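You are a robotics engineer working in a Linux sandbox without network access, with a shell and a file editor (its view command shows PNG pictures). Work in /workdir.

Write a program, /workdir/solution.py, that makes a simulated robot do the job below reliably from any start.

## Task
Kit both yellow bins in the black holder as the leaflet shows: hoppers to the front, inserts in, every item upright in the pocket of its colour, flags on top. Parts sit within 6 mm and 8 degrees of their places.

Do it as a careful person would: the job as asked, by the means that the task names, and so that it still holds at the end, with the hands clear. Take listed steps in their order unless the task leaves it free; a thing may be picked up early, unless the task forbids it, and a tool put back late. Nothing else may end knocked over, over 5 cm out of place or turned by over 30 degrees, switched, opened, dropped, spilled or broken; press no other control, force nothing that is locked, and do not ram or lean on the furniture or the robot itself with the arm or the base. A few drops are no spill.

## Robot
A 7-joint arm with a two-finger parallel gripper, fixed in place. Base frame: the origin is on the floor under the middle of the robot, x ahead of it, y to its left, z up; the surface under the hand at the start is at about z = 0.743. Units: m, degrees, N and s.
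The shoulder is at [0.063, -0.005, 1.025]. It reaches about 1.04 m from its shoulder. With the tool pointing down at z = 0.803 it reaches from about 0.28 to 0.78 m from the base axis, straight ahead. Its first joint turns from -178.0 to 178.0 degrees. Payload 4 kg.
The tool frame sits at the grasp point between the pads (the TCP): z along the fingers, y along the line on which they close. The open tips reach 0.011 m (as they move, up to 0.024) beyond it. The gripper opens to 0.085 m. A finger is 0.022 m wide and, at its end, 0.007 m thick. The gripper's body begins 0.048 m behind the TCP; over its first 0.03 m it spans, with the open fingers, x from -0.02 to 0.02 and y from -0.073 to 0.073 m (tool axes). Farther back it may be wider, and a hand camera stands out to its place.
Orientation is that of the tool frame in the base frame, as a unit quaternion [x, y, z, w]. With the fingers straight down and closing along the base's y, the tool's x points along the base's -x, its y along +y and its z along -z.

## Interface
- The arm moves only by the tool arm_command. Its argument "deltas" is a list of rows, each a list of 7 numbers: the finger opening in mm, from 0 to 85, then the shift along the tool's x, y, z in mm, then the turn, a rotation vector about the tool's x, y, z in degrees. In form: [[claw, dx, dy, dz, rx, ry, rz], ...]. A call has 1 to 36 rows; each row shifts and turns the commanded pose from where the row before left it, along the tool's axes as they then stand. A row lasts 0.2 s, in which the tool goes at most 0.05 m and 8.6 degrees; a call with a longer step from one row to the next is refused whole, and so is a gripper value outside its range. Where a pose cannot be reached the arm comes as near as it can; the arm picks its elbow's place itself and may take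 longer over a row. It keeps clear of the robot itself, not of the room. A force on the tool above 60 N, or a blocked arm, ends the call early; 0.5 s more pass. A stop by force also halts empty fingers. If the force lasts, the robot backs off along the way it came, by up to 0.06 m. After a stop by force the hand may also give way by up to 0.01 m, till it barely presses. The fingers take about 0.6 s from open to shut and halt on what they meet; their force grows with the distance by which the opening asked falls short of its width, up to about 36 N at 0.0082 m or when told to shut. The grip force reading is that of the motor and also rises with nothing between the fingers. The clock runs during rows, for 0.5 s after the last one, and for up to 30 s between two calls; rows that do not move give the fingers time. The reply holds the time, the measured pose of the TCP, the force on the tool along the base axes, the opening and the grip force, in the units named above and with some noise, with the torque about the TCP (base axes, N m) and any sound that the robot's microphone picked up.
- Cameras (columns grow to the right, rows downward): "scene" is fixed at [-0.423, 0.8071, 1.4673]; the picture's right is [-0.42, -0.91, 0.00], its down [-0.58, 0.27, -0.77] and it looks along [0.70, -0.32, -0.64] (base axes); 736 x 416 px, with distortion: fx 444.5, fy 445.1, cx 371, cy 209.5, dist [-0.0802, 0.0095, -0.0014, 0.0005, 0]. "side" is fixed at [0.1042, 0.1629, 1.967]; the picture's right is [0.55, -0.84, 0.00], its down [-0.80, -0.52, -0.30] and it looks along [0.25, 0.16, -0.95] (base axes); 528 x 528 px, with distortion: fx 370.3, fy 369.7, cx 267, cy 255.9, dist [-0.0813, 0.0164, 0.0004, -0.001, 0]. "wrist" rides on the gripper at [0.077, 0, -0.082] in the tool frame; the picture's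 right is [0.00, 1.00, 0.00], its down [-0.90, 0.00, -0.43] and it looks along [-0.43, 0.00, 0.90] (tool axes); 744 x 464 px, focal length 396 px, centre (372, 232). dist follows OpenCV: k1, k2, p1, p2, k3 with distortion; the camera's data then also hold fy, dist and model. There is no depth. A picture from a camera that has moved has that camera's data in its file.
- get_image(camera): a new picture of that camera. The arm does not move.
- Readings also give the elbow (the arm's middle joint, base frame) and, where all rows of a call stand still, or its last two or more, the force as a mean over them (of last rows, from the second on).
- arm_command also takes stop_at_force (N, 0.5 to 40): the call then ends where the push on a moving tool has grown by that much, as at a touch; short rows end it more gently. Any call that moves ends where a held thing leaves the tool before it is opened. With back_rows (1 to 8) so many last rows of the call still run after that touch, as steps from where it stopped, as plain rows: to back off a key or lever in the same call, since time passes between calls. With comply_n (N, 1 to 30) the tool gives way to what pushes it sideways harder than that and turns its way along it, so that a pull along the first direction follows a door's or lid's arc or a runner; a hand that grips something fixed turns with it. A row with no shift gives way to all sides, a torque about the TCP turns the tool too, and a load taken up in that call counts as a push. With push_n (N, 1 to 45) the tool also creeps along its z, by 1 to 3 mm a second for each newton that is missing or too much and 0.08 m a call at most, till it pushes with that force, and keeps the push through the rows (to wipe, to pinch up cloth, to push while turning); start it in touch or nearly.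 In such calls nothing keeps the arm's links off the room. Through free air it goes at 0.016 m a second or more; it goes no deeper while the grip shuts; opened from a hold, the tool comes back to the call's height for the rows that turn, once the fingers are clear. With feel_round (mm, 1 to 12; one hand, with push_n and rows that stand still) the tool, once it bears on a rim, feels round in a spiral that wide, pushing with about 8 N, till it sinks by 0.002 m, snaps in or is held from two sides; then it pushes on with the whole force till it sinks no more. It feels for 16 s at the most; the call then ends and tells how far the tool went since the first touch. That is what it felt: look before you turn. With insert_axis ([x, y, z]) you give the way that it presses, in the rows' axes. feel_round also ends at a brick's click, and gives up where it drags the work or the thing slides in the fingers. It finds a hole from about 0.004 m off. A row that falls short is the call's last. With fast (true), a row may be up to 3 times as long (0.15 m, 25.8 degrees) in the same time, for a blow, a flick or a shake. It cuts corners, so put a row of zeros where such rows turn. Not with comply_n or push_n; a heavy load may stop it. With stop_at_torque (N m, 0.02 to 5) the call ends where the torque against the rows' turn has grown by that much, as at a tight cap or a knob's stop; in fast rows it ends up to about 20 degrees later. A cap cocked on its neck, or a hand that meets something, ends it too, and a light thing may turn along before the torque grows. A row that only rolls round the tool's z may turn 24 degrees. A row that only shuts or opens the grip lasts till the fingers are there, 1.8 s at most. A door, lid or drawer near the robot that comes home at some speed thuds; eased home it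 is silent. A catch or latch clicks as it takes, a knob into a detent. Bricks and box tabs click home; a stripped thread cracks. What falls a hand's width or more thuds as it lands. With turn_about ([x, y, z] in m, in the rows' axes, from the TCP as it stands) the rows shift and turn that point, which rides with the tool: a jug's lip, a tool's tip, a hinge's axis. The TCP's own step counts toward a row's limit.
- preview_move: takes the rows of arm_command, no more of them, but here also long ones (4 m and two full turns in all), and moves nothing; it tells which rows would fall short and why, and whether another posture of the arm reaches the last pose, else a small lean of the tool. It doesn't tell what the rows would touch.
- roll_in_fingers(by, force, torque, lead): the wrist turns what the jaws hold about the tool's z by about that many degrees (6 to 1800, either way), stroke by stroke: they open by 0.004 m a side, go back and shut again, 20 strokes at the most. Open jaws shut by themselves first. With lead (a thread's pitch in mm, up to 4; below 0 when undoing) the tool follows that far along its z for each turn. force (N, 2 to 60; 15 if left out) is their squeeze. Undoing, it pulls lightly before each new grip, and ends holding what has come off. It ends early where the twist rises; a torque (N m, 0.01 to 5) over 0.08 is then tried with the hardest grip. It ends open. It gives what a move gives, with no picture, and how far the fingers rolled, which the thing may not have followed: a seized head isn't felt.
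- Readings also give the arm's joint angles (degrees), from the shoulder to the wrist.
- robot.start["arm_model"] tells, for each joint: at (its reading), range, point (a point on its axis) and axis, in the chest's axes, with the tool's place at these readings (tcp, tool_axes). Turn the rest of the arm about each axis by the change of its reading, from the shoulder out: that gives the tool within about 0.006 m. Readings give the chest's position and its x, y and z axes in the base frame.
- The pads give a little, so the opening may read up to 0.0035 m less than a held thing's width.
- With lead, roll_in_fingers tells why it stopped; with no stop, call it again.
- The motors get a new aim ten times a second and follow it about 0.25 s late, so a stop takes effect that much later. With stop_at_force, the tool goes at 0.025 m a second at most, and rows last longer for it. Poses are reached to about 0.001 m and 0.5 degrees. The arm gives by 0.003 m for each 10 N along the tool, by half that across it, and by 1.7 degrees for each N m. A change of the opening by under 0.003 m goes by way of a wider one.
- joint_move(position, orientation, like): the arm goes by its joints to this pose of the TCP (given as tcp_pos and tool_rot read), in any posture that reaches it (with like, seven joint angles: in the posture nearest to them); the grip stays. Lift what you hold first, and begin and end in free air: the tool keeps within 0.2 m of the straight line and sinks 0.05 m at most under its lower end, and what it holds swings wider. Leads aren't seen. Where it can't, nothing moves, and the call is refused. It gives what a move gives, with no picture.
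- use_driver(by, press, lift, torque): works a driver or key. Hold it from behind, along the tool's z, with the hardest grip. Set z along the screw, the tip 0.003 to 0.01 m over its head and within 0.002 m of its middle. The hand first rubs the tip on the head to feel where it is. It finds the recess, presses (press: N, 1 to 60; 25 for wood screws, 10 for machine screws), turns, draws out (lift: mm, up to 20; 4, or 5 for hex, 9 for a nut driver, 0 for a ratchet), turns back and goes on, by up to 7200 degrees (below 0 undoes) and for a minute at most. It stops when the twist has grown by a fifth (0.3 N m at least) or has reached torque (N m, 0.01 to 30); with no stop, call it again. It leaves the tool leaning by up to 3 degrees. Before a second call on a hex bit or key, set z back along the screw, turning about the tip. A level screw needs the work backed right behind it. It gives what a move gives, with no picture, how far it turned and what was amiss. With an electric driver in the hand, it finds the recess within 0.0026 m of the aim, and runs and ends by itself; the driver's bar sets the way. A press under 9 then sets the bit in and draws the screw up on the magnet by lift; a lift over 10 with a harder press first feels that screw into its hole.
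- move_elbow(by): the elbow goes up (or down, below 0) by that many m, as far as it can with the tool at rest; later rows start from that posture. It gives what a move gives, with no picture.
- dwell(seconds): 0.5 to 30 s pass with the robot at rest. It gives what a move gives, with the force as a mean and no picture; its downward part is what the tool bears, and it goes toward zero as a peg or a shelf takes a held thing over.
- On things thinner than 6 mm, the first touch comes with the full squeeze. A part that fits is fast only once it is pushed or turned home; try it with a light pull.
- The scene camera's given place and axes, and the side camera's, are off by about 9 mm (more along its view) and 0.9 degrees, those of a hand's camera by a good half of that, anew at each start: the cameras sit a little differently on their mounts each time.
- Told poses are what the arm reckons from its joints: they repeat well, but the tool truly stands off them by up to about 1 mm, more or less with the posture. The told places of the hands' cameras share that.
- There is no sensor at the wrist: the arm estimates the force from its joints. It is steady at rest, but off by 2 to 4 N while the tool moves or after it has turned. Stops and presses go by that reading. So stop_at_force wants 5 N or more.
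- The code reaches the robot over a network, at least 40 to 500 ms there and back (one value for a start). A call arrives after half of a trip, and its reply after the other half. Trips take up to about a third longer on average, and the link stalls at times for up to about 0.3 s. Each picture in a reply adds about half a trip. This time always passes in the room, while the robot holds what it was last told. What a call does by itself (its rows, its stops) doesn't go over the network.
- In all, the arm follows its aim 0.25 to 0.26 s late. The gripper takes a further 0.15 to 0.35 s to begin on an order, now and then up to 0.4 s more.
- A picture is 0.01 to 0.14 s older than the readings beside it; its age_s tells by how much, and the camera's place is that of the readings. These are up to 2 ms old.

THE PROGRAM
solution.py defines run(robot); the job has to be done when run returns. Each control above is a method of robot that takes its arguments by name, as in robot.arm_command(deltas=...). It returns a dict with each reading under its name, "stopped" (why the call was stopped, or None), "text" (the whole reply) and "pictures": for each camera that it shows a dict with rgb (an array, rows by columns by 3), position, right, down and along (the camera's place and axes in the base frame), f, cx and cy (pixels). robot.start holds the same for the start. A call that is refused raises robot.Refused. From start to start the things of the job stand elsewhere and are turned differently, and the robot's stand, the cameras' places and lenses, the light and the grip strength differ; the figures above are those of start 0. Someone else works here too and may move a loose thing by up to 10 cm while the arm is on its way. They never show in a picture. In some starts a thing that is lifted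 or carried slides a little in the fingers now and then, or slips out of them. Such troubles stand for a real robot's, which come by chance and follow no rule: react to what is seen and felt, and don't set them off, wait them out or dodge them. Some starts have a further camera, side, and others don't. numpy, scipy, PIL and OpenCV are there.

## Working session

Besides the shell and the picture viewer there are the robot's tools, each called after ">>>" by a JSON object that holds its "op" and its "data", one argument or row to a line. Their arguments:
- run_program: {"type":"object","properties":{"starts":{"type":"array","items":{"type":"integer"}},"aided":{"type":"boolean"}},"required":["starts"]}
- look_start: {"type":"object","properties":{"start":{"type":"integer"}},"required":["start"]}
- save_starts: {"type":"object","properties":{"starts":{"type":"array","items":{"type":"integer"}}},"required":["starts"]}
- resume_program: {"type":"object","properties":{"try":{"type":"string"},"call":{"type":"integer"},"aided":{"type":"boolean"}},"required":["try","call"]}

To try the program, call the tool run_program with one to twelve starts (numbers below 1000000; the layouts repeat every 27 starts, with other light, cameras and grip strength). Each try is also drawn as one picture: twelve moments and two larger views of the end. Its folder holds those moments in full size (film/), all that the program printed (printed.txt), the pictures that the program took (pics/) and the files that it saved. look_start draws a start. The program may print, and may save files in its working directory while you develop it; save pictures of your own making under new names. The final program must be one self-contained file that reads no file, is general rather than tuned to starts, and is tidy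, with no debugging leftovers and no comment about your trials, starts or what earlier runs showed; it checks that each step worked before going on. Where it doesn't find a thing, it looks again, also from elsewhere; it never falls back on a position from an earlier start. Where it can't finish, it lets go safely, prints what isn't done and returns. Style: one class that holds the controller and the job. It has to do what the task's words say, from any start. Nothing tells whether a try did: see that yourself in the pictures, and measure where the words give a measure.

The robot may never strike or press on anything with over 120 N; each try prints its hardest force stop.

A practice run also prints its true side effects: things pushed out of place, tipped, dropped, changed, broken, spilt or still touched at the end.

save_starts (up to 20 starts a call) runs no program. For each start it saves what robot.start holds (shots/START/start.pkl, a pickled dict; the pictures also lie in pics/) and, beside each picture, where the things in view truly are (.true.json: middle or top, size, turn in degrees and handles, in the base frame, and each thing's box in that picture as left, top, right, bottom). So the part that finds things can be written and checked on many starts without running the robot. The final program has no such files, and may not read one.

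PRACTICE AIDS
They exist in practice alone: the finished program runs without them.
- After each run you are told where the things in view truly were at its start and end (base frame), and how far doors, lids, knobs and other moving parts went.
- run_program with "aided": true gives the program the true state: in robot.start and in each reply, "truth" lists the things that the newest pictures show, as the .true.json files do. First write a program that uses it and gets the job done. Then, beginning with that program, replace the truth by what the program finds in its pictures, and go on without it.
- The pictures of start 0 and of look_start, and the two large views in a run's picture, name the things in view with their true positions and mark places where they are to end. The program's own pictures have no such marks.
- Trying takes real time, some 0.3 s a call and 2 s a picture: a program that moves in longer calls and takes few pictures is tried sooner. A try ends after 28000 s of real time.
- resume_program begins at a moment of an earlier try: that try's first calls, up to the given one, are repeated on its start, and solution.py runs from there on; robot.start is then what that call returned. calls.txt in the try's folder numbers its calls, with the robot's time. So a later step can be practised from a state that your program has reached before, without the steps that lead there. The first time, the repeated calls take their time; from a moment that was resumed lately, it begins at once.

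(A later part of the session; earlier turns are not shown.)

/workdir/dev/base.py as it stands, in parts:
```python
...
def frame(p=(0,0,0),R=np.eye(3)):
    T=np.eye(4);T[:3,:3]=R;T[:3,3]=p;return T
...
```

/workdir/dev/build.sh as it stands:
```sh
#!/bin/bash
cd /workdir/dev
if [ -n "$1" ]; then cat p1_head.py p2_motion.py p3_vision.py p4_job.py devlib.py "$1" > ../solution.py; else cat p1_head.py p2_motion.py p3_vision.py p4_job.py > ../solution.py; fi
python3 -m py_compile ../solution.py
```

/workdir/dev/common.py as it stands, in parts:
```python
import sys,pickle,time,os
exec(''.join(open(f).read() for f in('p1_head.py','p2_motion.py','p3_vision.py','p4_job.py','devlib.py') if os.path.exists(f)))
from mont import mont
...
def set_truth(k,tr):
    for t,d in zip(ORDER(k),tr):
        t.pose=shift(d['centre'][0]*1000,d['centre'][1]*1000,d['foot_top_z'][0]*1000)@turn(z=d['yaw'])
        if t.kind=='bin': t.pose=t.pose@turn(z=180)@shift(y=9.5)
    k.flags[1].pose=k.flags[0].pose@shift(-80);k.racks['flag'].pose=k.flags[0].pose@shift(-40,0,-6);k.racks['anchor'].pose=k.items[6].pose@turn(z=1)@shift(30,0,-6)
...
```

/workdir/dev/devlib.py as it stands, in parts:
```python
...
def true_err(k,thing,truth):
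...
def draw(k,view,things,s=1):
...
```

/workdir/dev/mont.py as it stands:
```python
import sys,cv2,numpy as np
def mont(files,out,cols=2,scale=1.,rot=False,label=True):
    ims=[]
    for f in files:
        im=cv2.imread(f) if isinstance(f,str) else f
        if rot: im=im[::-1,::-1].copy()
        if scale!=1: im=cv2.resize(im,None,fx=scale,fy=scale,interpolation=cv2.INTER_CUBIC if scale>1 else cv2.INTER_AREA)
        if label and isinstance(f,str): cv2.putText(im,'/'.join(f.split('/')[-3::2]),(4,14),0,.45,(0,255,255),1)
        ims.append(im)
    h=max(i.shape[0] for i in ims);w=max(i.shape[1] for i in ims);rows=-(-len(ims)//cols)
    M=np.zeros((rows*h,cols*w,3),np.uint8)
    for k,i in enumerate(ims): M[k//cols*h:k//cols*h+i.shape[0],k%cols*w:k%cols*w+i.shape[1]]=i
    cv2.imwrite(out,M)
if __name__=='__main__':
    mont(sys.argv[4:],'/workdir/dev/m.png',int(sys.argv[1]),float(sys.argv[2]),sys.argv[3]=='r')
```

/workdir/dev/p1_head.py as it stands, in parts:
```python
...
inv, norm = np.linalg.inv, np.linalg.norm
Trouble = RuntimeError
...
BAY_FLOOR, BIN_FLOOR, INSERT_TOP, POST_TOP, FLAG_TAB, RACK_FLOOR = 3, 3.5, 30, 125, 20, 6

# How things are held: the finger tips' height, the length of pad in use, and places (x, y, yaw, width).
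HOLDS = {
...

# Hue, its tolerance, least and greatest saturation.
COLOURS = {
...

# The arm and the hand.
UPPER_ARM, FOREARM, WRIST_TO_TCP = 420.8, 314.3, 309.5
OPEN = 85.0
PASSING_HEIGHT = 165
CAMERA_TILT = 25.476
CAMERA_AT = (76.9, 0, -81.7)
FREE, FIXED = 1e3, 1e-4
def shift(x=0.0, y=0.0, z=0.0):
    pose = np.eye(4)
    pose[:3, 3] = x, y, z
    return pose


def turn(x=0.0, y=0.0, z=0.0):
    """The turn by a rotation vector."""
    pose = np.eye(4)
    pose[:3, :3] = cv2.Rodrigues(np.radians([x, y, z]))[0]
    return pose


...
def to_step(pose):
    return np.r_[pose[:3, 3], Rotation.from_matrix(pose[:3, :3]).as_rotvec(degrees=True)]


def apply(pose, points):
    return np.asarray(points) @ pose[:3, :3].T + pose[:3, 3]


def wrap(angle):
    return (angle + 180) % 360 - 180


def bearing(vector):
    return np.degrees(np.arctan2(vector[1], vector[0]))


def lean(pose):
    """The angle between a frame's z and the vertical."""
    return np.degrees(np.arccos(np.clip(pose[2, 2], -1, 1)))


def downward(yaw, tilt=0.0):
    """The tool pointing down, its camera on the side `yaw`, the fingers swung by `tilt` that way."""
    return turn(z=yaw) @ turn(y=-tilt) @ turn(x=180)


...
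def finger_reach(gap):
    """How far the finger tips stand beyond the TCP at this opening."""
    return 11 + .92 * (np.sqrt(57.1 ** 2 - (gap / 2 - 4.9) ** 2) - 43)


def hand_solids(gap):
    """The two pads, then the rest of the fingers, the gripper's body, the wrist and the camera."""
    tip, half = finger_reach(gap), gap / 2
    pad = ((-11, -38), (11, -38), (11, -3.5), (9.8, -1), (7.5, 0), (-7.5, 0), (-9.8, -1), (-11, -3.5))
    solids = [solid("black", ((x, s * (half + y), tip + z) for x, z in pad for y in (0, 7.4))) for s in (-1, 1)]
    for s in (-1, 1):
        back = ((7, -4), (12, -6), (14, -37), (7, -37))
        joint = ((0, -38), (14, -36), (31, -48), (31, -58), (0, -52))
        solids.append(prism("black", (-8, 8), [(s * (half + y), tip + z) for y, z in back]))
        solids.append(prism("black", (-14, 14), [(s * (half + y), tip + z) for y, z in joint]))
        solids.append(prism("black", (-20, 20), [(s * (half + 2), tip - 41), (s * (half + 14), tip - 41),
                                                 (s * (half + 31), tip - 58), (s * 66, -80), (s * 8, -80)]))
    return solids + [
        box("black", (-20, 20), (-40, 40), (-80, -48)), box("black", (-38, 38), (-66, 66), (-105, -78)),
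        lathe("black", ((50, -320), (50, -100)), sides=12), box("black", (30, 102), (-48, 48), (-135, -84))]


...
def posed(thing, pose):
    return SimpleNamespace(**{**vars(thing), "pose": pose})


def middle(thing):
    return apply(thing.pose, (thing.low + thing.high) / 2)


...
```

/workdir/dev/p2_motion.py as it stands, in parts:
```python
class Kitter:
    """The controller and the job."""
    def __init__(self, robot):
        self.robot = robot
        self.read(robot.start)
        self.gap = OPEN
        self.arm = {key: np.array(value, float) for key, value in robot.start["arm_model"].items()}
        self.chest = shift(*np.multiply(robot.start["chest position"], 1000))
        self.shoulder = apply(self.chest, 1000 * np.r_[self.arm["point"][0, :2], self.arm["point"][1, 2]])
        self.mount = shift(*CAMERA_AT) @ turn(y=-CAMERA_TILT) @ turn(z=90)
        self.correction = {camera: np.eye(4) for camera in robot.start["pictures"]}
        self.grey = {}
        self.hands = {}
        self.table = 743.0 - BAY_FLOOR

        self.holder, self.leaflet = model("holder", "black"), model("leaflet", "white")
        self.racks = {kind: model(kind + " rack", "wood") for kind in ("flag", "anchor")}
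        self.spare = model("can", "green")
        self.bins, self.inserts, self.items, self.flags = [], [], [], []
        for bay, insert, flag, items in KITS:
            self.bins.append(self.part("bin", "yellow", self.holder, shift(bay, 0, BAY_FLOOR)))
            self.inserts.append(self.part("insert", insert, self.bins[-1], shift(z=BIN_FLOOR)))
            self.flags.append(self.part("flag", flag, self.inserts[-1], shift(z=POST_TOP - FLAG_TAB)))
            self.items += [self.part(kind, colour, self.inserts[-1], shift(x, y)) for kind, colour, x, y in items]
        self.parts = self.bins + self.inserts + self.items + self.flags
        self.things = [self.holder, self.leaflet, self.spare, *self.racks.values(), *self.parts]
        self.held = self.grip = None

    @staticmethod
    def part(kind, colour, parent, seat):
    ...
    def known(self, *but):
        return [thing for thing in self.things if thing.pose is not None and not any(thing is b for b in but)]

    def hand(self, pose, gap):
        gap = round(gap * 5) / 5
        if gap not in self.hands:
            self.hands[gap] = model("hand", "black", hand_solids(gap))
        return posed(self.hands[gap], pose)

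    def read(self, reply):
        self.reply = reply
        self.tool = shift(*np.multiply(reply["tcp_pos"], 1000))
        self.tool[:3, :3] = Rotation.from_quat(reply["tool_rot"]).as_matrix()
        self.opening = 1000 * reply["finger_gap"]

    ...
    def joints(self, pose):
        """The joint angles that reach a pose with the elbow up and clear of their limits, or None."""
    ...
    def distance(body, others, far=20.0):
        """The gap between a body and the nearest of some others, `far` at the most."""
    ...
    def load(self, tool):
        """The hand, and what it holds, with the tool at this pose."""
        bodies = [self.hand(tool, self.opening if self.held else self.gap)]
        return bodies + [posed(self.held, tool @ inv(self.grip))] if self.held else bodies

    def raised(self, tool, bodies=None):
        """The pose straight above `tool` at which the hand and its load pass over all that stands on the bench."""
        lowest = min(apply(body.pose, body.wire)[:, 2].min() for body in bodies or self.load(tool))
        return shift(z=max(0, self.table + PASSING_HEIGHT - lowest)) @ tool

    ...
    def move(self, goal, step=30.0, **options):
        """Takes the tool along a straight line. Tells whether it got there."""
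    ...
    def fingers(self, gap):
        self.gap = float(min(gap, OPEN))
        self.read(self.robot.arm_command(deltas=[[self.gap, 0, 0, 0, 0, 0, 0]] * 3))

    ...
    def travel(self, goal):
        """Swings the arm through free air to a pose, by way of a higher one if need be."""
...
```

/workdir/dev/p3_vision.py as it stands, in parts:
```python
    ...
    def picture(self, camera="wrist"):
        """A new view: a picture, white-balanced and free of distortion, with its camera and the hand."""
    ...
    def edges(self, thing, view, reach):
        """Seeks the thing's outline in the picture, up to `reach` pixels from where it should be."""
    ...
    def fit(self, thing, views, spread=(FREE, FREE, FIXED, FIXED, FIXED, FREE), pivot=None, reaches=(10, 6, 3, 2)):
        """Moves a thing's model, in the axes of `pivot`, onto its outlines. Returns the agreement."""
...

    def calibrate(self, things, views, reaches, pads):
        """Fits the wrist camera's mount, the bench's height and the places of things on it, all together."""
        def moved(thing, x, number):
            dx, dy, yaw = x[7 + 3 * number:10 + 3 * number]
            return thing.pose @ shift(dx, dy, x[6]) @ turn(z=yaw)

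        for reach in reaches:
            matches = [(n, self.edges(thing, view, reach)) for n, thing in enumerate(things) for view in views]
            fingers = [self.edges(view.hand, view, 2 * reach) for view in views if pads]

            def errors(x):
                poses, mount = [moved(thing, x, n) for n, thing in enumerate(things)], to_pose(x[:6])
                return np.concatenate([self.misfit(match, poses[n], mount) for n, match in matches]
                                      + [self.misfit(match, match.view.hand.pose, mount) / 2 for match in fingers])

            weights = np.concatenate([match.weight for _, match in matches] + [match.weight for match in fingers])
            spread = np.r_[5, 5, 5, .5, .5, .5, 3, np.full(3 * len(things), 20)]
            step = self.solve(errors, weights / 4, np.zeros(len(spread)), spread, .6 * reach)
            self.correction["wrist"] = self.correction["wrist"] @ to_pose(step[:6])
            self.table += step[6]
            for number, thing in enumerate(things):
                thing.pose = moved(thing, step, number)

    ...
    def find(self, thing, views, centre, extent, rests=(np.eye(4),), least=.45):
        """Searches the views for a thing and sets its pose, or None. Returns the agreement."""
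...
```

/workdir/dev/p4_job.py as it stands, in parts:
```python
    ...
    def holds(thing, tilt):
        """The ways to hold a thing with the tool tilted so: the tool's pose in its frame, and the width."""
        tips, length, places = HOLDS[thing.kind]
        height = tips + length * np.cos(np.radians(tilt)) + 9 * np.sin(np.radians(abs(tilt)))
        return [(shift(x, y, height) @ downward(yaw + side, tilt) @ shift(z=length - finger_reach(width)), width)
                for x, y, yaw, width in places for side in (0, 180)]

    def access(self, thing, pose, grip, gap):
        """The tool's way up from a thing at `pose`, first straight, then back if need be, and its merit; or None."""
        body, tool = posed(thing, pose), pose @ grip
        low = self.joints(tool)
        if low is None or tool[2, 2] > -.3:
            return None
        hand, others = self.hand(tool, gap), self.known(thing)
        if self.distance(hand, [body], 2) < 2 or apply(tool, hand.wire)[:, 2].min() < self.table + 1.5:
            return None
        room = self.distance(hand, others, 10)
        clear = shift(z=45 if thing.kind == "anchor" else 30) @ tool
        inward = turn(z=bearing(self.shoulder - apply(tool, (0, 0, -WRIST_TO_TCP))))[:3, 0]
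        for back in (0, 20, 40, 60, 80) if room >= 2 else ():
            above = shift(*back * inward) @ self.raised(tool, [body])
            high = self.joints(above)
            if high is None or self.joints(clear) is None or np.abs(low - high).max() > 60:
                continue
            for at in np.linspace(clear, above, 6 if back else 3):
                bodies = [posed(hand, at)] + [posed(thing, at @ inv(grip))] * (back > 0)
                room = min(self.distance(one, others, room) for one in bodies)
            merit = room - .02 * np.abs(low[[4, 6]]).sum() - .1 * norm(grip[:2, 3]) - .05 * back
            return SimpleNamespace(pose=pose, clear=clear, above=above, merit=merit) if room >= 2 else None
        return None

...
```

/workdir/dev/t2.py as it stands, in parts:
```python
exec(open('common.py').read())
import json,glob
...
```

```bash
cd /workdir/dev; python3 - <<'E'
p=open('p1_head.py').read()
a=p.index('# How things are held');b=p.index('# Hue, its tol')
p=p[:a]+'''# How things are held: the length of pad in use, and the places (x, y, the tips' height, yaw, width).
HOLDS = {
    "bin": (24, [(x, y, 95, 90, 11) for x in (-65.5, 65.5) for y in range(-114, 91, 34)]
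            + [(x, 116.5, 95, 0, 14.5) for x in (-35, 0, 35)]),
    "insert": (18, [(0, 0, 92, 0, 22), (0, 0, 92, 90, 18)]), "carton": (18, [(0, 0, 88, 0, 28), (0, 0, 88, 90, 40)]),
    "can": (18, [(0, 0, 95, 0, 40)]), "cartridge": (15, [(0, 0, 88, 0, 35)]), "bottle": (10, [(0, 0, 89, 0, 16)]),
    "anchor": (10, [(0, 0, 115.5, 0, 12)]), "flag": (10, [(0, 0, 26, 0, 6), (0, 0, 30, 90, 44)]),
}

'''+p[b:]
p=p.replace('PASSING_HEIGHT = 165\n','PASSING_HEIGHT, LIFT = 165, 50\n')
open('p1_head.py','w').write(p)
p=open('p4_job.py').read()
a=p.index('        tips, length, places');b=p.index('    def access')
p=p[:a]+'''        length, places = HOLDS[thing.kind]
        rise = length * np.cos(np.radians(tilt)) + 9 * np.sin(np.radians(abs(tilt)))
        return [(shift(x, y, tips + rise) @ downward(yaw + side, tilt) @ shift(z=length - finger_reach(width)), width)
                for x, y, tips, yaw, width in places for side in (0, 180)]

'''+p[b:]
p=p.replace('shift(z=45 if thing.kind == "anchor" else 30)','shift(z=LIFT)')
look='''    # ---------------------------------------------------------------- looking around

    def look(self, point, yaw, tilt=25, distance=500):
        """Aims the wrist camera at a point, as nearly as asked. Returns the view in a list, or an empty one."""
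        for more, aside in sorted(product((0, 10, 20, 30), range(-90, 91, 15)), key=lambda d: d[0] + .4 * abs(d[1])):
            turned = downward(yaw + aside, tilt + more)
            tool = self.raised(shift(*point - apply(turned @ self.mount, (0, 0, distance))) @ turned)
            if self.joints(tool) is not None and self.distance(self.hand(tool, self.gap), self.known()) > 15:
                self.travel(tool)
                return [self.picture()]
        return []

    def find_holder(self):
        for azimuth in sorted((45, 0, -45, 90), key=lambda angle: abs(angle - bearing(self.tool[:2, 3]))):
            centre = turn(z=azimuth) @ shift(520, 0, self.table)
            views = self.look(centre[:3, 3], azimuth)
            self.find(self.holder, views, centre, (300, 330), least=.35)
            if self.holder.pose is not None:
                if self.holder.pose[:2, 1] @ self.holder.pose[:2, 3] < 0:
                    self.holder.pose = self.holder.pose @ shift(y=-8) @ turn(z=180)
                return views
        raise Trouble("the holder isn't to be seen")

    def sweep(self, stations):
        """Views of the bench from some stations (x, y, yaw, tilt) in the holder's frame."""
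        heading = bearing(self.holder.pose[:2, 1])
        return [view for x, y, yaw, tilt in stations
                for view in self.look(apply(self.holder.pose, (x, y, 0)), heading + yaw, tilt)]

    def find_all(self, things, views):
        """Searches the whole bench for those of the things that aren't known yet."""
        centre = self.holder.pose @ shift(y=110)
        for thing in things:
            rack = self.racks.get(thing.kind)
            if thing.pose is not None or rack and rack.pose is None:
                continue
            if rack:
                self.find(thing, views, rack.pose, (60, 15), [shift(z=RACK_FLOOR)], least=.3)
            elif thing.kind == "bin":
                self.find(thing, views, centre @ shift(450 * np.sign(thing.seat[0, 3])), (330, 350))
            else:
                self.find(thing, views, centre, (750, 350))

    def survey(self):
        """Finds everything on the bench, and with it how the wrist camera sits on its mount."""
        views = self.find_holder() + self.sweep(STATIONS[0])
        self.calibrate([self.holder], views, (24, 16, 10, 5))
        self.find_all(self.inserts, views)
        self.calibrate(self.known(), views, (5, 3, 2))
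        order = self.bins + self.things
        self.find_all(order, views)
        for stations in STATIONS[1:]:
            if len(self.known(self.spare)) < len(self.things) - 1:
                more = self.sweep(stations)
                self.find_all(order, more)
                views += more
                self.find_all(order, views)
        self.calibrate(self.known(self.leaflet), views, (3, 2, 2))

    def search(self, thing):
        """Looks for a thing that isn't where it was: first around that place, then all over the bench."""
        centre = shift(*thing.last[:2], self.table)
        yaw = bearing(thing.last)
        views = self.look(centre[:3, 3], yaw - 50, 10, 420) + self.look(centre[:3, 3], yaw + 50, 10, 420)
        self.find(thing, views, centre, (200, 200))
        for stations in STATIONS:
            if thing.pose is None:
                self.find_all([thing], self.sweep(stations))
        if thing.pose is None:
            raise Trouble("not to be seen")

    def lose(self, thing):
        thing.last, thing.pose = middle(thing), None

'''
p=look+p+'''    def stages(self, thing):
        """Poses on cleared spots of the bench, where a thing can be set down to be taken anew."""
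        spots = sorted(self.spots, key=lambda spot: abs(norm((spot - self.shoulder)[:2]) - 560))
        poses = [shift(*spot[:2], self.table) @ turn(z=yaw) for spot in spots for yaw in range(0, 360, 30)]
        return [pose for pose in poses if self.distance(posed(thing, pose), self.known(thing)) > 15][:24]

    # ---------------------------------------------------------------- handling

    def seated(self, thing):
        if thing.pose is None or thing.parent.pose is None:
            return False
        off = inv(thing.parent.pose @ thing.seat) @ thing.pose
        twist = {"bin": 1, "insert": 1, "carton": 2, "flag": 2}.get(thing.kind, 0) * bearing(off[:2, 0])
        return norm(off[:3, 3]) < 4.5 and lean(off) < 6 and abs(wrap(twist)) < 10

    def pick(self, thing, plan):
        """Comes down on a thing, looking at it on the way, grips it and lifts it."""
        self.fingers(plan.width + 18)
        self.travel(plan.start.above)
        thing.pose = plan.start.pose
        for height in (LIFT, 0):
            if self.fit(thing, [self.picture()]) < .35 or norm((thing.pose - plan.start.pose)[:3, 3]) > 7:
                self.lose(thing)
                raise Trouble("not where it was")
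            if not self.move(shift(z=height) @ thing.pose @ plan.grip, **({} if height else {"stop_at_force": 8})):
                self.lose(thing)
                raise Trouble("the hand met something on the way down")
        self.fingers(0)
        if abs(self.opening - plan.width + 1) > 4:
            self.fingers(plan.width + 18)
            self.lose(thing)
            raise Trouble("not gripped as meant")
        self.held, self.grip = thing, shift(*self.centring(thing, plan)) @ inv(thing.pose) @ self.tool
        if not (self.move(shift(z=LIFT) @ self.tool, 12) and self.move(plan.start.above)):
            raise Trouble("not lifted")

    def centring(self, thing, plan):
        across = plan.grip[:3, 1]
        return across * (across @ (plan.grip - inv(thing.pose) @ self.tool)[:3, 3])

    def aim(self, thing, plan):
        """Sees how the thing sits in the hand and where its seat is. Returns the tool's pose for setting it down."""
        view = self.picture()
        thing.pose = view.hand.pose @ inv(self.grip)
        sag = 2 if thing.kind == "bin" else .5
        self.fit(thing, [view], (2, .3, 3, sag, 3, .5), view.hand.pose @ shift(z=8), (12, 8, 5, 3))
        self.grip = inv(thing.pose) @ view.hand.pose
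        if not plan.final:
            return plan.goal.pose @ self.grip
        self.fit(thing.parent, [view], (1, 1, FIXED, FIXED, FIXED, .5), reaches=(6, 4, 2))
        return thing.parent.pose @ thing.seat @ self.grip

    def put(self, thing, plan):
        """Carries the held thing over its goal, lowers it till it bears and lets it go."""
        self.travel(plan.goal.above)
        for attempt in range(4):
            tool = self.aim(thing, plan)
            if not attempt:
                self.move(shift(z=LIFT) @ tool, stop_at_force=8)
                continue
            self.move(shift(z=LIFT - 12) @ tool, stop_at_force=8)
            self.move(shift(z=-1.5) @ tool, 5, stop_at_force=8)
            if self.tool[2, 3] - tool[2, 3] < 5:
                break
            self.move(shift(z=LIFT) @ tool, 12)
        else:
            raise Trouble("it doesn't go in")
        self.release(plan)
        thing.pose = tool @ inv(self.grip)
        self.move(shift(z=LIFT) @ self.tool, 15)
        self.move(plan.goal.above)
        if self.fit(thing, [self.picture()], reaches=(6, 4, 2)) < .3:
            raise Trouble("not seen in its place")

    def release(self, plan):
        self.held = None
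        self.fingers(plan.width + 10)

    def deliver(self, thing):
        """Brings a thing to its seat, by way of a free spot if it has to be taken anew."""
        for _ in range(4):
            try:
                if thing.pose is None:
                    self.search(thing)
                if self.seated(thing):
                    return
                direct = self.plan(thing, [thing.parent.pose @ thing.seat], (0, 10, -10, 20, -20, 30, -30, 45))
                plan = direct or self.plan(thing, self.stages(thing), (0, 15, -15, 30, 45, 60))
                if not plan:
                    print(f"{thing.name}: no way to take it")
                    return
                plan.final = bool(direct)
                self.pick(thing, plan)
                if thing.kind in ("bin", "insert"):
                    self.spots.append(plan.start.pose[:3, 3])
                self.put(thing, plan)
            except (Trouble, self.robot.Refused) as trouble:
                print(f"{thing.name}: {trouble}")
                if self.held:
                    raise
                self.move(self.raised(self.tool))

    def work(self):
        self.survey()
        for thing in self.parts:
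            self.deliver(thing)
        print("Not done:", [thing.name for thing in self.parts if not self.seated(thing)])


def run(robot):
    Kitter(robot).work()
'''
open('p4_job.py','w').write(p)
p=open('p1_head.py').read()
p=p.replace('''# The arm and the hand.''','''# Rounds of places to look at, in the holder's frame: x, y, and the tool's yaw and tilt.
STATIONS = (
    ((-480, 30, 0, 25), (-170, -20, 0, 25), (170, -20, 0, 25), (480, 30, 0, 25),
     (300, 120, -90, 25), (0, 80, -90, 10), (0, 80, 90, 10), (-300, 120, 90, 25)),
    ((-420, -60, 40, 10), (-200, -130, 0, 0), (0, -130, 0, 0), (200, -130, 0, 0), (420, -60, -40, 10)),
    ((450, 200, 0, 40), (220, 200, 0, 40), (0, 160, 0, 40), (-220, 200, 0, 40), (-450, 200, 0, 40)),
)

# The arm and the hand.''')
open('p1_head.py','w').write(p)
p=open('p2_motion.py').read()
p=p.replace('        self.held = self.grip = None\n','        self.held = self.grip = None\n        self.spots = []\n')
open('p2_motion.py','w').write(p)
p=open('p3_vision.py').read()
p=p.replace('reaches, pads):','reaches):').replace('for view in views if pads]','for view in views if reach < 8]')
open('p3_vision.py','w').write(p)
E
cat > t4.py <<'E'
exec(open('common.py').read())
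r,k,V,tr=load(9);set_truth(k,tr)
for i in (0,3,7):
    v=V[i];m=k.edges(v.hand,v,6)
    for name,sel in (('inner',(np.abs(m.points[:,1])<44)&(m.points[:,2]<6)),('tip',m.points[:,2]>9.5),('outer',(np.abs(m.points[:,1])>48)&(m.points[:,2]<6))):
        for s in(-1,1):
            q=sel&(m.points[:,1]*s>0);print(i,name,s,q.sum(),np.median(m.miss[q]).round(2) if q.any() else '',m.weight[q].mean().round(2) if q.any() else '',end=' | ')
    print()
v=V[3];im=draw(k,v,[v.hand],4);cv2.imwrite('m.png',np.hstack([im[290*4:464*4,90*4:250*4],im[290*4:464*4,494*4:654*4]]))
E
python3 t4.py
```

```text
0 inner -1 18 0.71 0.81 | 0 inner 1 16 -0.03 0.12 | 0 tip -1 22 0.08 0.53 | 0 tip 1 22 -0.65 0.87 | 0 outer -1 4 -2.61 0.21 | 0 outer 1 5 -1.19 0.23 | 
3 inner -1 18 1.07 0.26 | 3 inner 1 16 -0.43 0.99 | 3 tip -1 22 -0.0 0.72 | 3 tip 1 22 -0.76 0.55 | 3 outer -1 4 -0.84 0.38 | 3 outer 1 5 -3.18 0.34 | 
7 inner -1 18 0.57 0.71 | 7 inner 1 16 -0.24 1.0 | 7 tip -1 22 0.37 0.47 | 7 tip 1 22 -0.43 0.92 | 7 outer -1 4 -4.06 0.42 | 7 outer 1 5 -3.01 0.63 | 
```

View /workdir/dev/m.png

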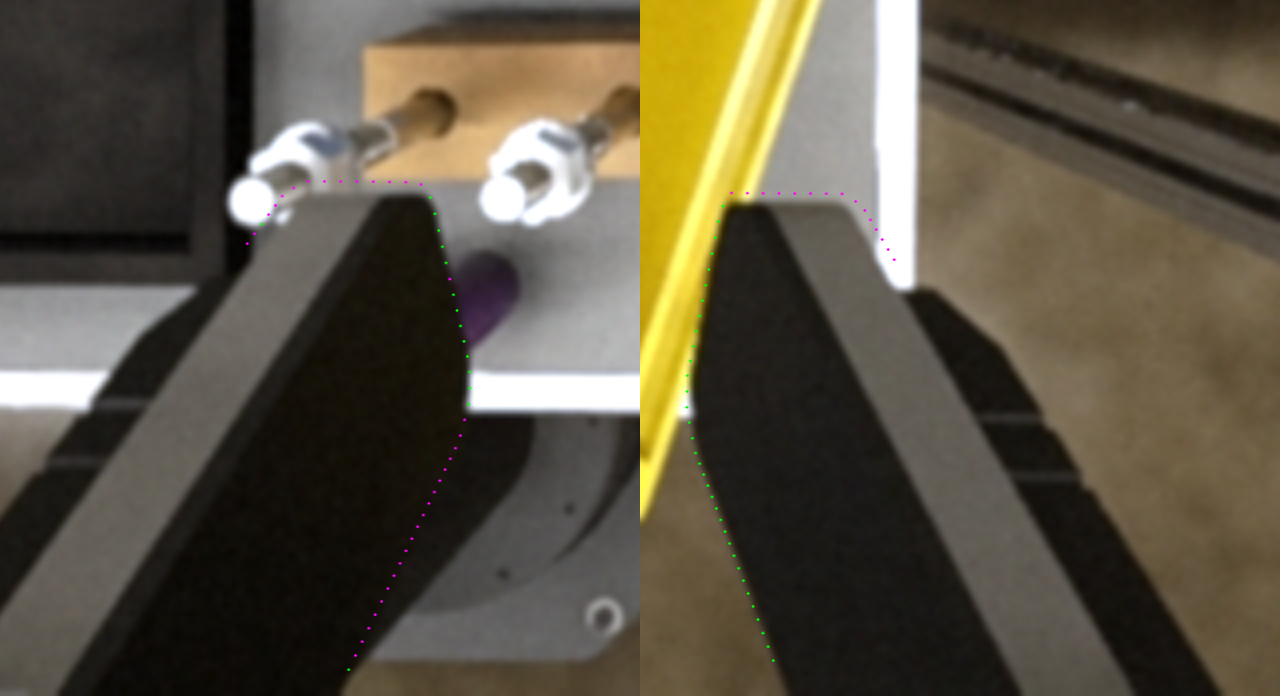

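```bash
cd /workdir/dev; python3 - <<'E'
p=open('p1_head.py').read()
p=p.replace("pad = ((-11, -38), (11, -38), (11, -3.5), (9.8, -1), (7.5, 0), (-7.5, 0), (-9.8, -1), (-11, -3.5))","pad = [(s * x, z) for s in (-1, 1) for x, z in ((11, -38), (11, -6), (10.2, -3), (8, -.8), (5, 0))]")
open('p1_head.py','w').write(p)
E
cat > tail_log.py <<'E'

import pickle,time,sys,traceback
class Spy:
    def __init__(s,robot): s.r=robot;s.start=robot.start;s.Refused=robot.Refused;s.truth=robot.start.get('truth');s.n=0;s.pics=0
    def __getattr__(s,name):
        def f(**kw):
            s.n+=1;o=getattr(s.r,name)(**kw)
            if name=='get_image': s.truth=o.get('truth');s.pics+=1
            return o
        return f
class Dev(Kitter):
    def __init__(s,robot):
        s.f=open('log.txt','w');s.quiet=0;s.t0=time.time();super().__init__(robot)
    def log(s,*a): print(f"#{s.robot.n} t{s.reply['time']}",*a,file=s.f,flush=True)
    def err(s,t): return str(true_err(s,t,s.robot.truth) or '').replace(',','')
    def dump(s,name): pickle.dump(dict(poses=[t.pose for t in s.things],correction=s.correction,table=s.table,grey=s.grey,spots=s.spots),open(name+'.pkl','wb'))
    def picture(s,camera='wrist'):
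        v=super().picture(camera);v.n=s.robot.n;pickle.dump(dict(poses=[t.pose for t in s.things],correction=s.correction,table=s.table,grey=s.grey,spots=s.spots,opening=s.opening,tool=s.tool,truth=s.robot.truth,grip=s.grip,held=s.held and [t is s.held for t in s.things].index(True),call=s.robot.n,pic=s.robot.pics,camera=camera),open('states.pkl','ab'));return v
    def find(s,t,*a,**k):
        s.quiet+=1;r=super().find(t,*a,**k);s.quiet-=1;s.log('find',t.name,round(r,2),s.err(t));return r
    def fit(s,t,views,*a,**k):
        p=t.pose;r=super().fit(t,views,*a,**k)
        if not s.quiet:
            s.log('fit',sys._getframe(1).f_code.co_name,t.name,round(r,2),'moved',str(to_step(inv(p)@t.pose).round(1).tolist()).replace(',',''),'err',s.err(t))
            cv2.imwrite(f'v{views[0].n:03d}.jpg',draw(s,views[0],[t]+([s.held] if s.held else [])))
        return r
    def move(s,goal,*a,**k):
        r=super().move(goal,*a,**k);s.log('move',sys._getframe(1).f_code.co_name,r,s.reply['stopped'] or '',str(np.r_[(s.tool-goal)[:3,3],to_step(inv(goal)@s.tool)[3:]].round(1).tolist()).replace(',',''),'F',s.reply['wrist_force'],round(s.opening,1));return r
    def fingers(s,g): super().fingers(g);s.log('fingers',g,round(s.opening,1),s.reply['grasp_force'],s.reply['stopped'] or '')
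    def read(s,r):
        super().read(r)
        for l in r['text'].splitlines():
            if any(w in l.lower() for w in('sound','heard','thud','click')): s.log('SOUND',l)
    def pick(s,t,plan):
        s.log('PICK',t.name,'tilt',plan.tilt,'at',plan.grip[:2,3].round(),'w',plan.width,'final',plan.final,'merit',round(plan.start.merit),round(plan.goal.merit),'real',round(time.time()-s.t0));return super().pick(t,plan)
    def survey(s):
        super().survey();s.log('SURVEY',to_step(s.correction['wrist']).round(2),round(s.table,1),'missing',[t.name for t in s.things if t.pose is None],'real',round(time.time()-s.t0));s.dump('survey')
def run(robot):
    k=Dev(Spy(robot))
    try: k.work()
    finally: k.dump('end');k.log('END real',round(time.time()-k.t0))
E
./build.sh tail_log.py
```

```text
(no output)
```

>>> {"op": "run_program", "data": {
  "starts": [9],
  "aided": true
}}

```text
start 9: the program crashed; ended at 153 s after 64 calls; force stops 0; side effects: kit bin is still touched; picture: runs/009_start9/film.png
truly, at the start (base frame, m): pocket insert middle [0.497, 0.249, 0.802], turned 4.0 degrees; kit bin middle [0.411, 0.517, 0.803], turned 89.0 degrees; chain spray can middle [0.78, 0.268, 0.804], turned 105.0 degrees; grease cartridge middle [0.618, -0.08, 0.806], turned 15.0 degrees; threadlocker bottle middle [0.294, -0.295, 0.801], turned -93.0 degrees; oil bottle middle [0.367, 0.162, 0.801], turned -72.0 degrees; sensor carton middle [0.592, -0.267, 0.799], turned -79.0 degrees; fuse carton middle [0.389, 0.225, 0.799], turned -73.0 degrees; kit flag middle [0.663, 0.137, 0.767], turned -67.0 degrees; pocket insert middle [0.491, -0.348, 0.802], turned 4.0 degrees; kit bin middle [0.43, -0.599, 0.803], turned -109.0 degrees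; safety pin carton middle [0.366, -0.423, 0.799], turned -76.0 degrees; shim carton middle [0.303, 0.391, 0.799], turned -144.0 degrees; floor anchor middle [0.359, -0.295, 0.811], turned -90.0 degrees; floor anchor middle [0.36, -0.355, 0.811], turned -87.0 degrees; resin cartridge middle [0.308, 0.142, 0.806], turned -40.0 degrees
truly, at the end (base frame, m): pocket insert middle [0.497, 0.249, 0.802], turned 4.0 degrees; kit bin middle [0.424, 0.032, 0.854], turned 90.0 degrees; chain spray can middle [0.78, 0.268, 0.804], turned 105.0 degrees; grease cartridge middle [0.618, -0.08, 0.806], turned 15.0 degrees; threadlocker bottle middle [0.294, -0.295, 0.801], turned -93.0 degrees; oil bottle middle [0.367, 0.162, 0.801], turned -72.0 degrees; sensor carton middle [0.592, -0.267, 0.799], turned -79.0 degrees; fuse carton middle [0.389, 0.225, 0.799], turned -73.0 degrees; kit flag middle [0.663, 0.137, 0.767], turned -67.0 degrees; pocket insert middle [0.491, -0.348, 0.802], turned 4.0 degrees; kit bin middle [0.43, -0.599, 0.803], turned -109.0 degrees; safety pin carton middle [0.366, -0.423, 0.799], turned -76.0 degrees; shim carton middle [0.303, 0.391, 0.799], turned -144.0 degrees; floor anchor middle [0.359, -0.295, 0.811], turned -90.0 degrees; floor anchor middle [0.36, -0.355, 0.811], turned -87.0 degrees; resin cartridge middle [0.308, 0.142, 0.806], turned -40.0 degrees
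yellow bin: it doesn't go in
Traceback (most recent call last):
  File "solution.py", line 977, in run
    try: k.work()
         ~~~~~~^^
  File "solution.py", line 914, in work
    self.deliver(thing)
    ~~~~~~~~~~~~^^^^^^^
  File "solution.py", line 904, in deliver
    self.put(thing, plan)
    ~~~~~~~~^^^^^^^^^^^^^
  File "solution.py", line 875, in put
    raise Trouble("it doesn't go in")
RuntimeError: it doesn't go in
```

```bash
cd /workdir/runs/009_start9; cut -c1-190 log.txt | grep -v "find" ; grep find log.txt | cut -d' ' -f4- | tr '\n' ';'; ls pics | head -3; ls *.jpg; cat ../../dev/mont.py
```

```text
#40 t99.5 SURVEY [ 4.36 -5.61  6.19  0.39 -0.12 -0.44] 740.8 missing ['white leaflet'] real 75
#40 t99.5 PICK yellow bin tilt 0 at [ 66. -12.] w 11 final True merit 2 3 real 76
#41 t114.3 fingers 29 29.2 0.0 
#43 t117.1 fit pick yellow bin 0.89 moved [0.1 -1.8 -0.0 -0.0 -0.0 -0.0] err [-3.8 0.1 1.3 -0.2 0.0 0.0]
#44 t119.1 move pick True  [0.3 -1.1 -0.1 -0.2 0.2 -0.0] F [-2.2, 1.4, -0.7] 29.2
#45 t119.1 fit pick yellow bin 0.84 moved [0.3 0.2 -0.0 0.0 -0.0 0.1] err [-3.7 -0.3 1.3 -0.1 0.0 0.0]
#46 t122.2 move pick True  [-0.4 0.1 -0.5 -0.1 -0.2 0.0] F [-0.2, -0.6, 1.1] 29.2
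#47 t124.2 fingers 0 11.2 30.8 
#48 t126.1 move pick True  [0.4 0.2 -0.2 -0.5 -0.1 0.0] F [0.7, 0.4, -2.2] 11.2
#49 t127.8 move pick True  [0.4 0.3 0.1 0.1 -0.2 -0.0] F [0.5, -0.5, -1.2] 11.2
#51 t131.6 fit aim yellow bin 0.66 moved [-0.8 0.3 0.8 0.1 0.4 -0.1] err [-1.9 1.4 3.0 0.1 0.3 1.0]
#51 t131.6 fit aim black holder 0.87 moved [0.3 -0.4 0.0 -0.0 -0.0 -0.0] err 
#52 t137.3 move put True  [-1.4 0.0 -0.0 0.1 -0.0 -0.0] F [1.5, -1.2, -0.7] 11.2
#53 t137.3 fit aim yellow bin 0.69 moved [-0.3 -0.0 0.3 0.0 0.2 0.0] err [-1.8 1.9 3.0 0.1 0.3 1.0]
#53 t137.3 fit aim black holder 0.85 moved [0.4 -0.2 0.0 -0.0 -0.0 0.1] err 
#54 t139.0 move put True  [-0.3 -0.0 -0.1 0.0 -0.1 -0.0] F [-0.5, -0.7, -2.6] 11.2
#55 t141.2 move put False stopped in row 7: the force on the tool changed by as much as was asked; the commanded pose now lies on the row's line, as far along as the tool got [1.6 -0.0 17.0 
#56 t142.6 move put True  [-1.2 0.2 -0.2 0.0 -0.1 -0.0] F [-0.6, 0.1, -3.0] 11.2
#57 t142.6 fit aim yellow bin 0.69 moved [-0.1 0.0 0.2 0.0 0.0 0.0] err [-1.7 1.6 3.6 0.1 0.2 2.0]
#57 t142.6 fit aim black holder 0.85 moved [-0.1 -0.1 0.0 -0.0 0.0 0.0] err 
#58 t144.3 move put True  [0.3 -0.5 -0.0 0.0 -0.1 -0.0] F [-1.3, -0.9, -2.4] 11.2
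#59 t146.3 move put False stopped in row 7: the force on the tool changed by as much as was asked; the commanded pose now lies on the row's line, as far along as the tool got [0.9 0.0 17.0 0
#60 t147.7 move put True  [-1.1 0.4 -0.0 0.0 -0.1 -0.0] F [1.1, 1.4, -1.9] 11.2
#61 t147.7 fit aim yellow bin 0.62 moved [-0.0 0.1 0.1 0.0 0.0 0.0] err [-1.7 1.9 3.6 0.1 0.2 2.0]
#61 t147.7 fit aim black holder 0.85 moved [-0.1 -0.0 -0.0 -0.0 0.0 0.0] err 
#62 t149.4 move put True  [0.1 -0.4 0.3 0.1 -0.0 -0.0] F [0.3, 0.5, -1.0] 11.2
#63 t151.5 move put False stopped in row 7: the force on the tool changed by as much as was asked; the commanded pose now lies on the row's line, as far along as the tool got [0.6 0.4 17.2 -
#64 t152.9 move put True  [0.2 -0.5 -0.1 0.1 -0.0 -0.0] F [-0.1, -1.7, -3.4] 11.2
#64 t152.9 END real 105
black holder 0.15 ;black holder 0.48 ;white insert 0.87 [-1.7 0.3 3.4 -0.4 0.0 0.0];blue insert 0.81 [-0.5 1.9 3.4 0.3 0.0 0.0];yellow bin 0.69 [-2.2 0.1 1.4 -0.1 0.0 0.0];yellow bin 0.85 [0.6 1.0 1.4 0.6 0.0 0.0];white leaflet 0.1 ;green can 0.73 ;wood flag rack 0.87 ;wood anchor rack 0.74 ;purple bottle 0.8 [-1.3 1.3 0.9 0.0 0.0 0.0];teal bottle 0.77 [-1.3 0.3 0.9 0.0 0.0 0.0];red cartridge 0.91 [-1.7 1.5 1.4 0.0 0.0 0.0];blue can 0.92 [-1.5 1.4 0.9 0.0 0.0 0.0];green carton 0.95 [-1.1 1.6 0.9 -0.0 0.0 0.0];black carton 0.71 [-1.3 0.2 0.9 0.1 0.0 0.0];steel anchor 0.81 [-0.6 0.8 0.9 0.0 0.0 0.0];steel anchor 0.79 [-0.5 1.1 0.9 0.0 0.0 0.0];white cartridge 0.07 ;orange can 0.75 ;brown carton 0.85 [-0.5 1.7 0.9 0.4 0.0 0.0];pink carton 0.4 ;red flag 0.76 [-2.8 0.4 0.9 -0.1 0.0 0.0];green flag 0.58 ;white leaflet 0.14 ;white cartridge 0.82 [-1.4 0.5 1.4 0.0 0.0 0.0];pink carton 0.8 [-2.3 0.1 0.9 0.3 0.0 0.0];white leaflet 0.12 ;white leaflet 0.16 ;white leaflet 0.08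 ;000_scene.json
000_scene.png
000_side.json
v043.jpg
v045.jpg
v051.jpg
v053.jpg
v057.jpg
v061.jpg
import sys,cv2,numpy as np
def mont(files,out,cols=2,scale=1.,rot=False,label=True):
    ims=[]
    for f in files:
        im=cv2.imread(f) if isinstance(f,str) else f
        if rot: im=im[::-1,::-1].copy()
        if scale!=1: im=cv2.resize(im,None,fx=scale,fy=scale,interpolation=cv2.INTER_CUBIC if scale>1 else cv2.INTER_AREA)
        if label and isinstance(f,str): cv2.putText(im,'/'.join(f.split('/')[-3::2]),(4,14),0,.45,(0,255,255),1)
        ims.append(im)
    h=max(i.shape[0] for i in ims);w=max(i.shape[1] for i in ims);rows=-(-len(ims)//cols)
    M=np.zeros((rows*h,cols*w,3),np.uint8)
    for k,i in enumerate(ims): M[k//cols*h:k//cols*h+i.shape[0],k%cols*w:k%cols*w+i.shape[1]]=i
    cv2.imwrite(out,M)
if __name__=='__main__':
    mont(sys.argv[4:],'/workdir/dev/m.png',int(sys.argv[1]),float(sys.argv[2]),sys.argv[3]=='r')
```

```bash
cd /workdir/dev; python3 -c "
import numpy as np;x=np.load('../runs/005_start9/he.npy');print(x[:3]*1000,np.degrees(x[3:6]))"; python3 mont.py 2 1 n ../runs/009_start9/v043.jpg ../runs/009_start9/v045.jpg ../runs/009_start9/v051.jpg ../runs/009_start9/v053.jpg; ls ../runs/009_start9/pics | tail -4
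```

```text
[ 4.44080532 -5.69040609  6.58340835] [ 0.43349426 -0.1097565  -0.45077743]
071_wrist.json
071_wrist.png
076_wrist.json
076_wrist.png
```

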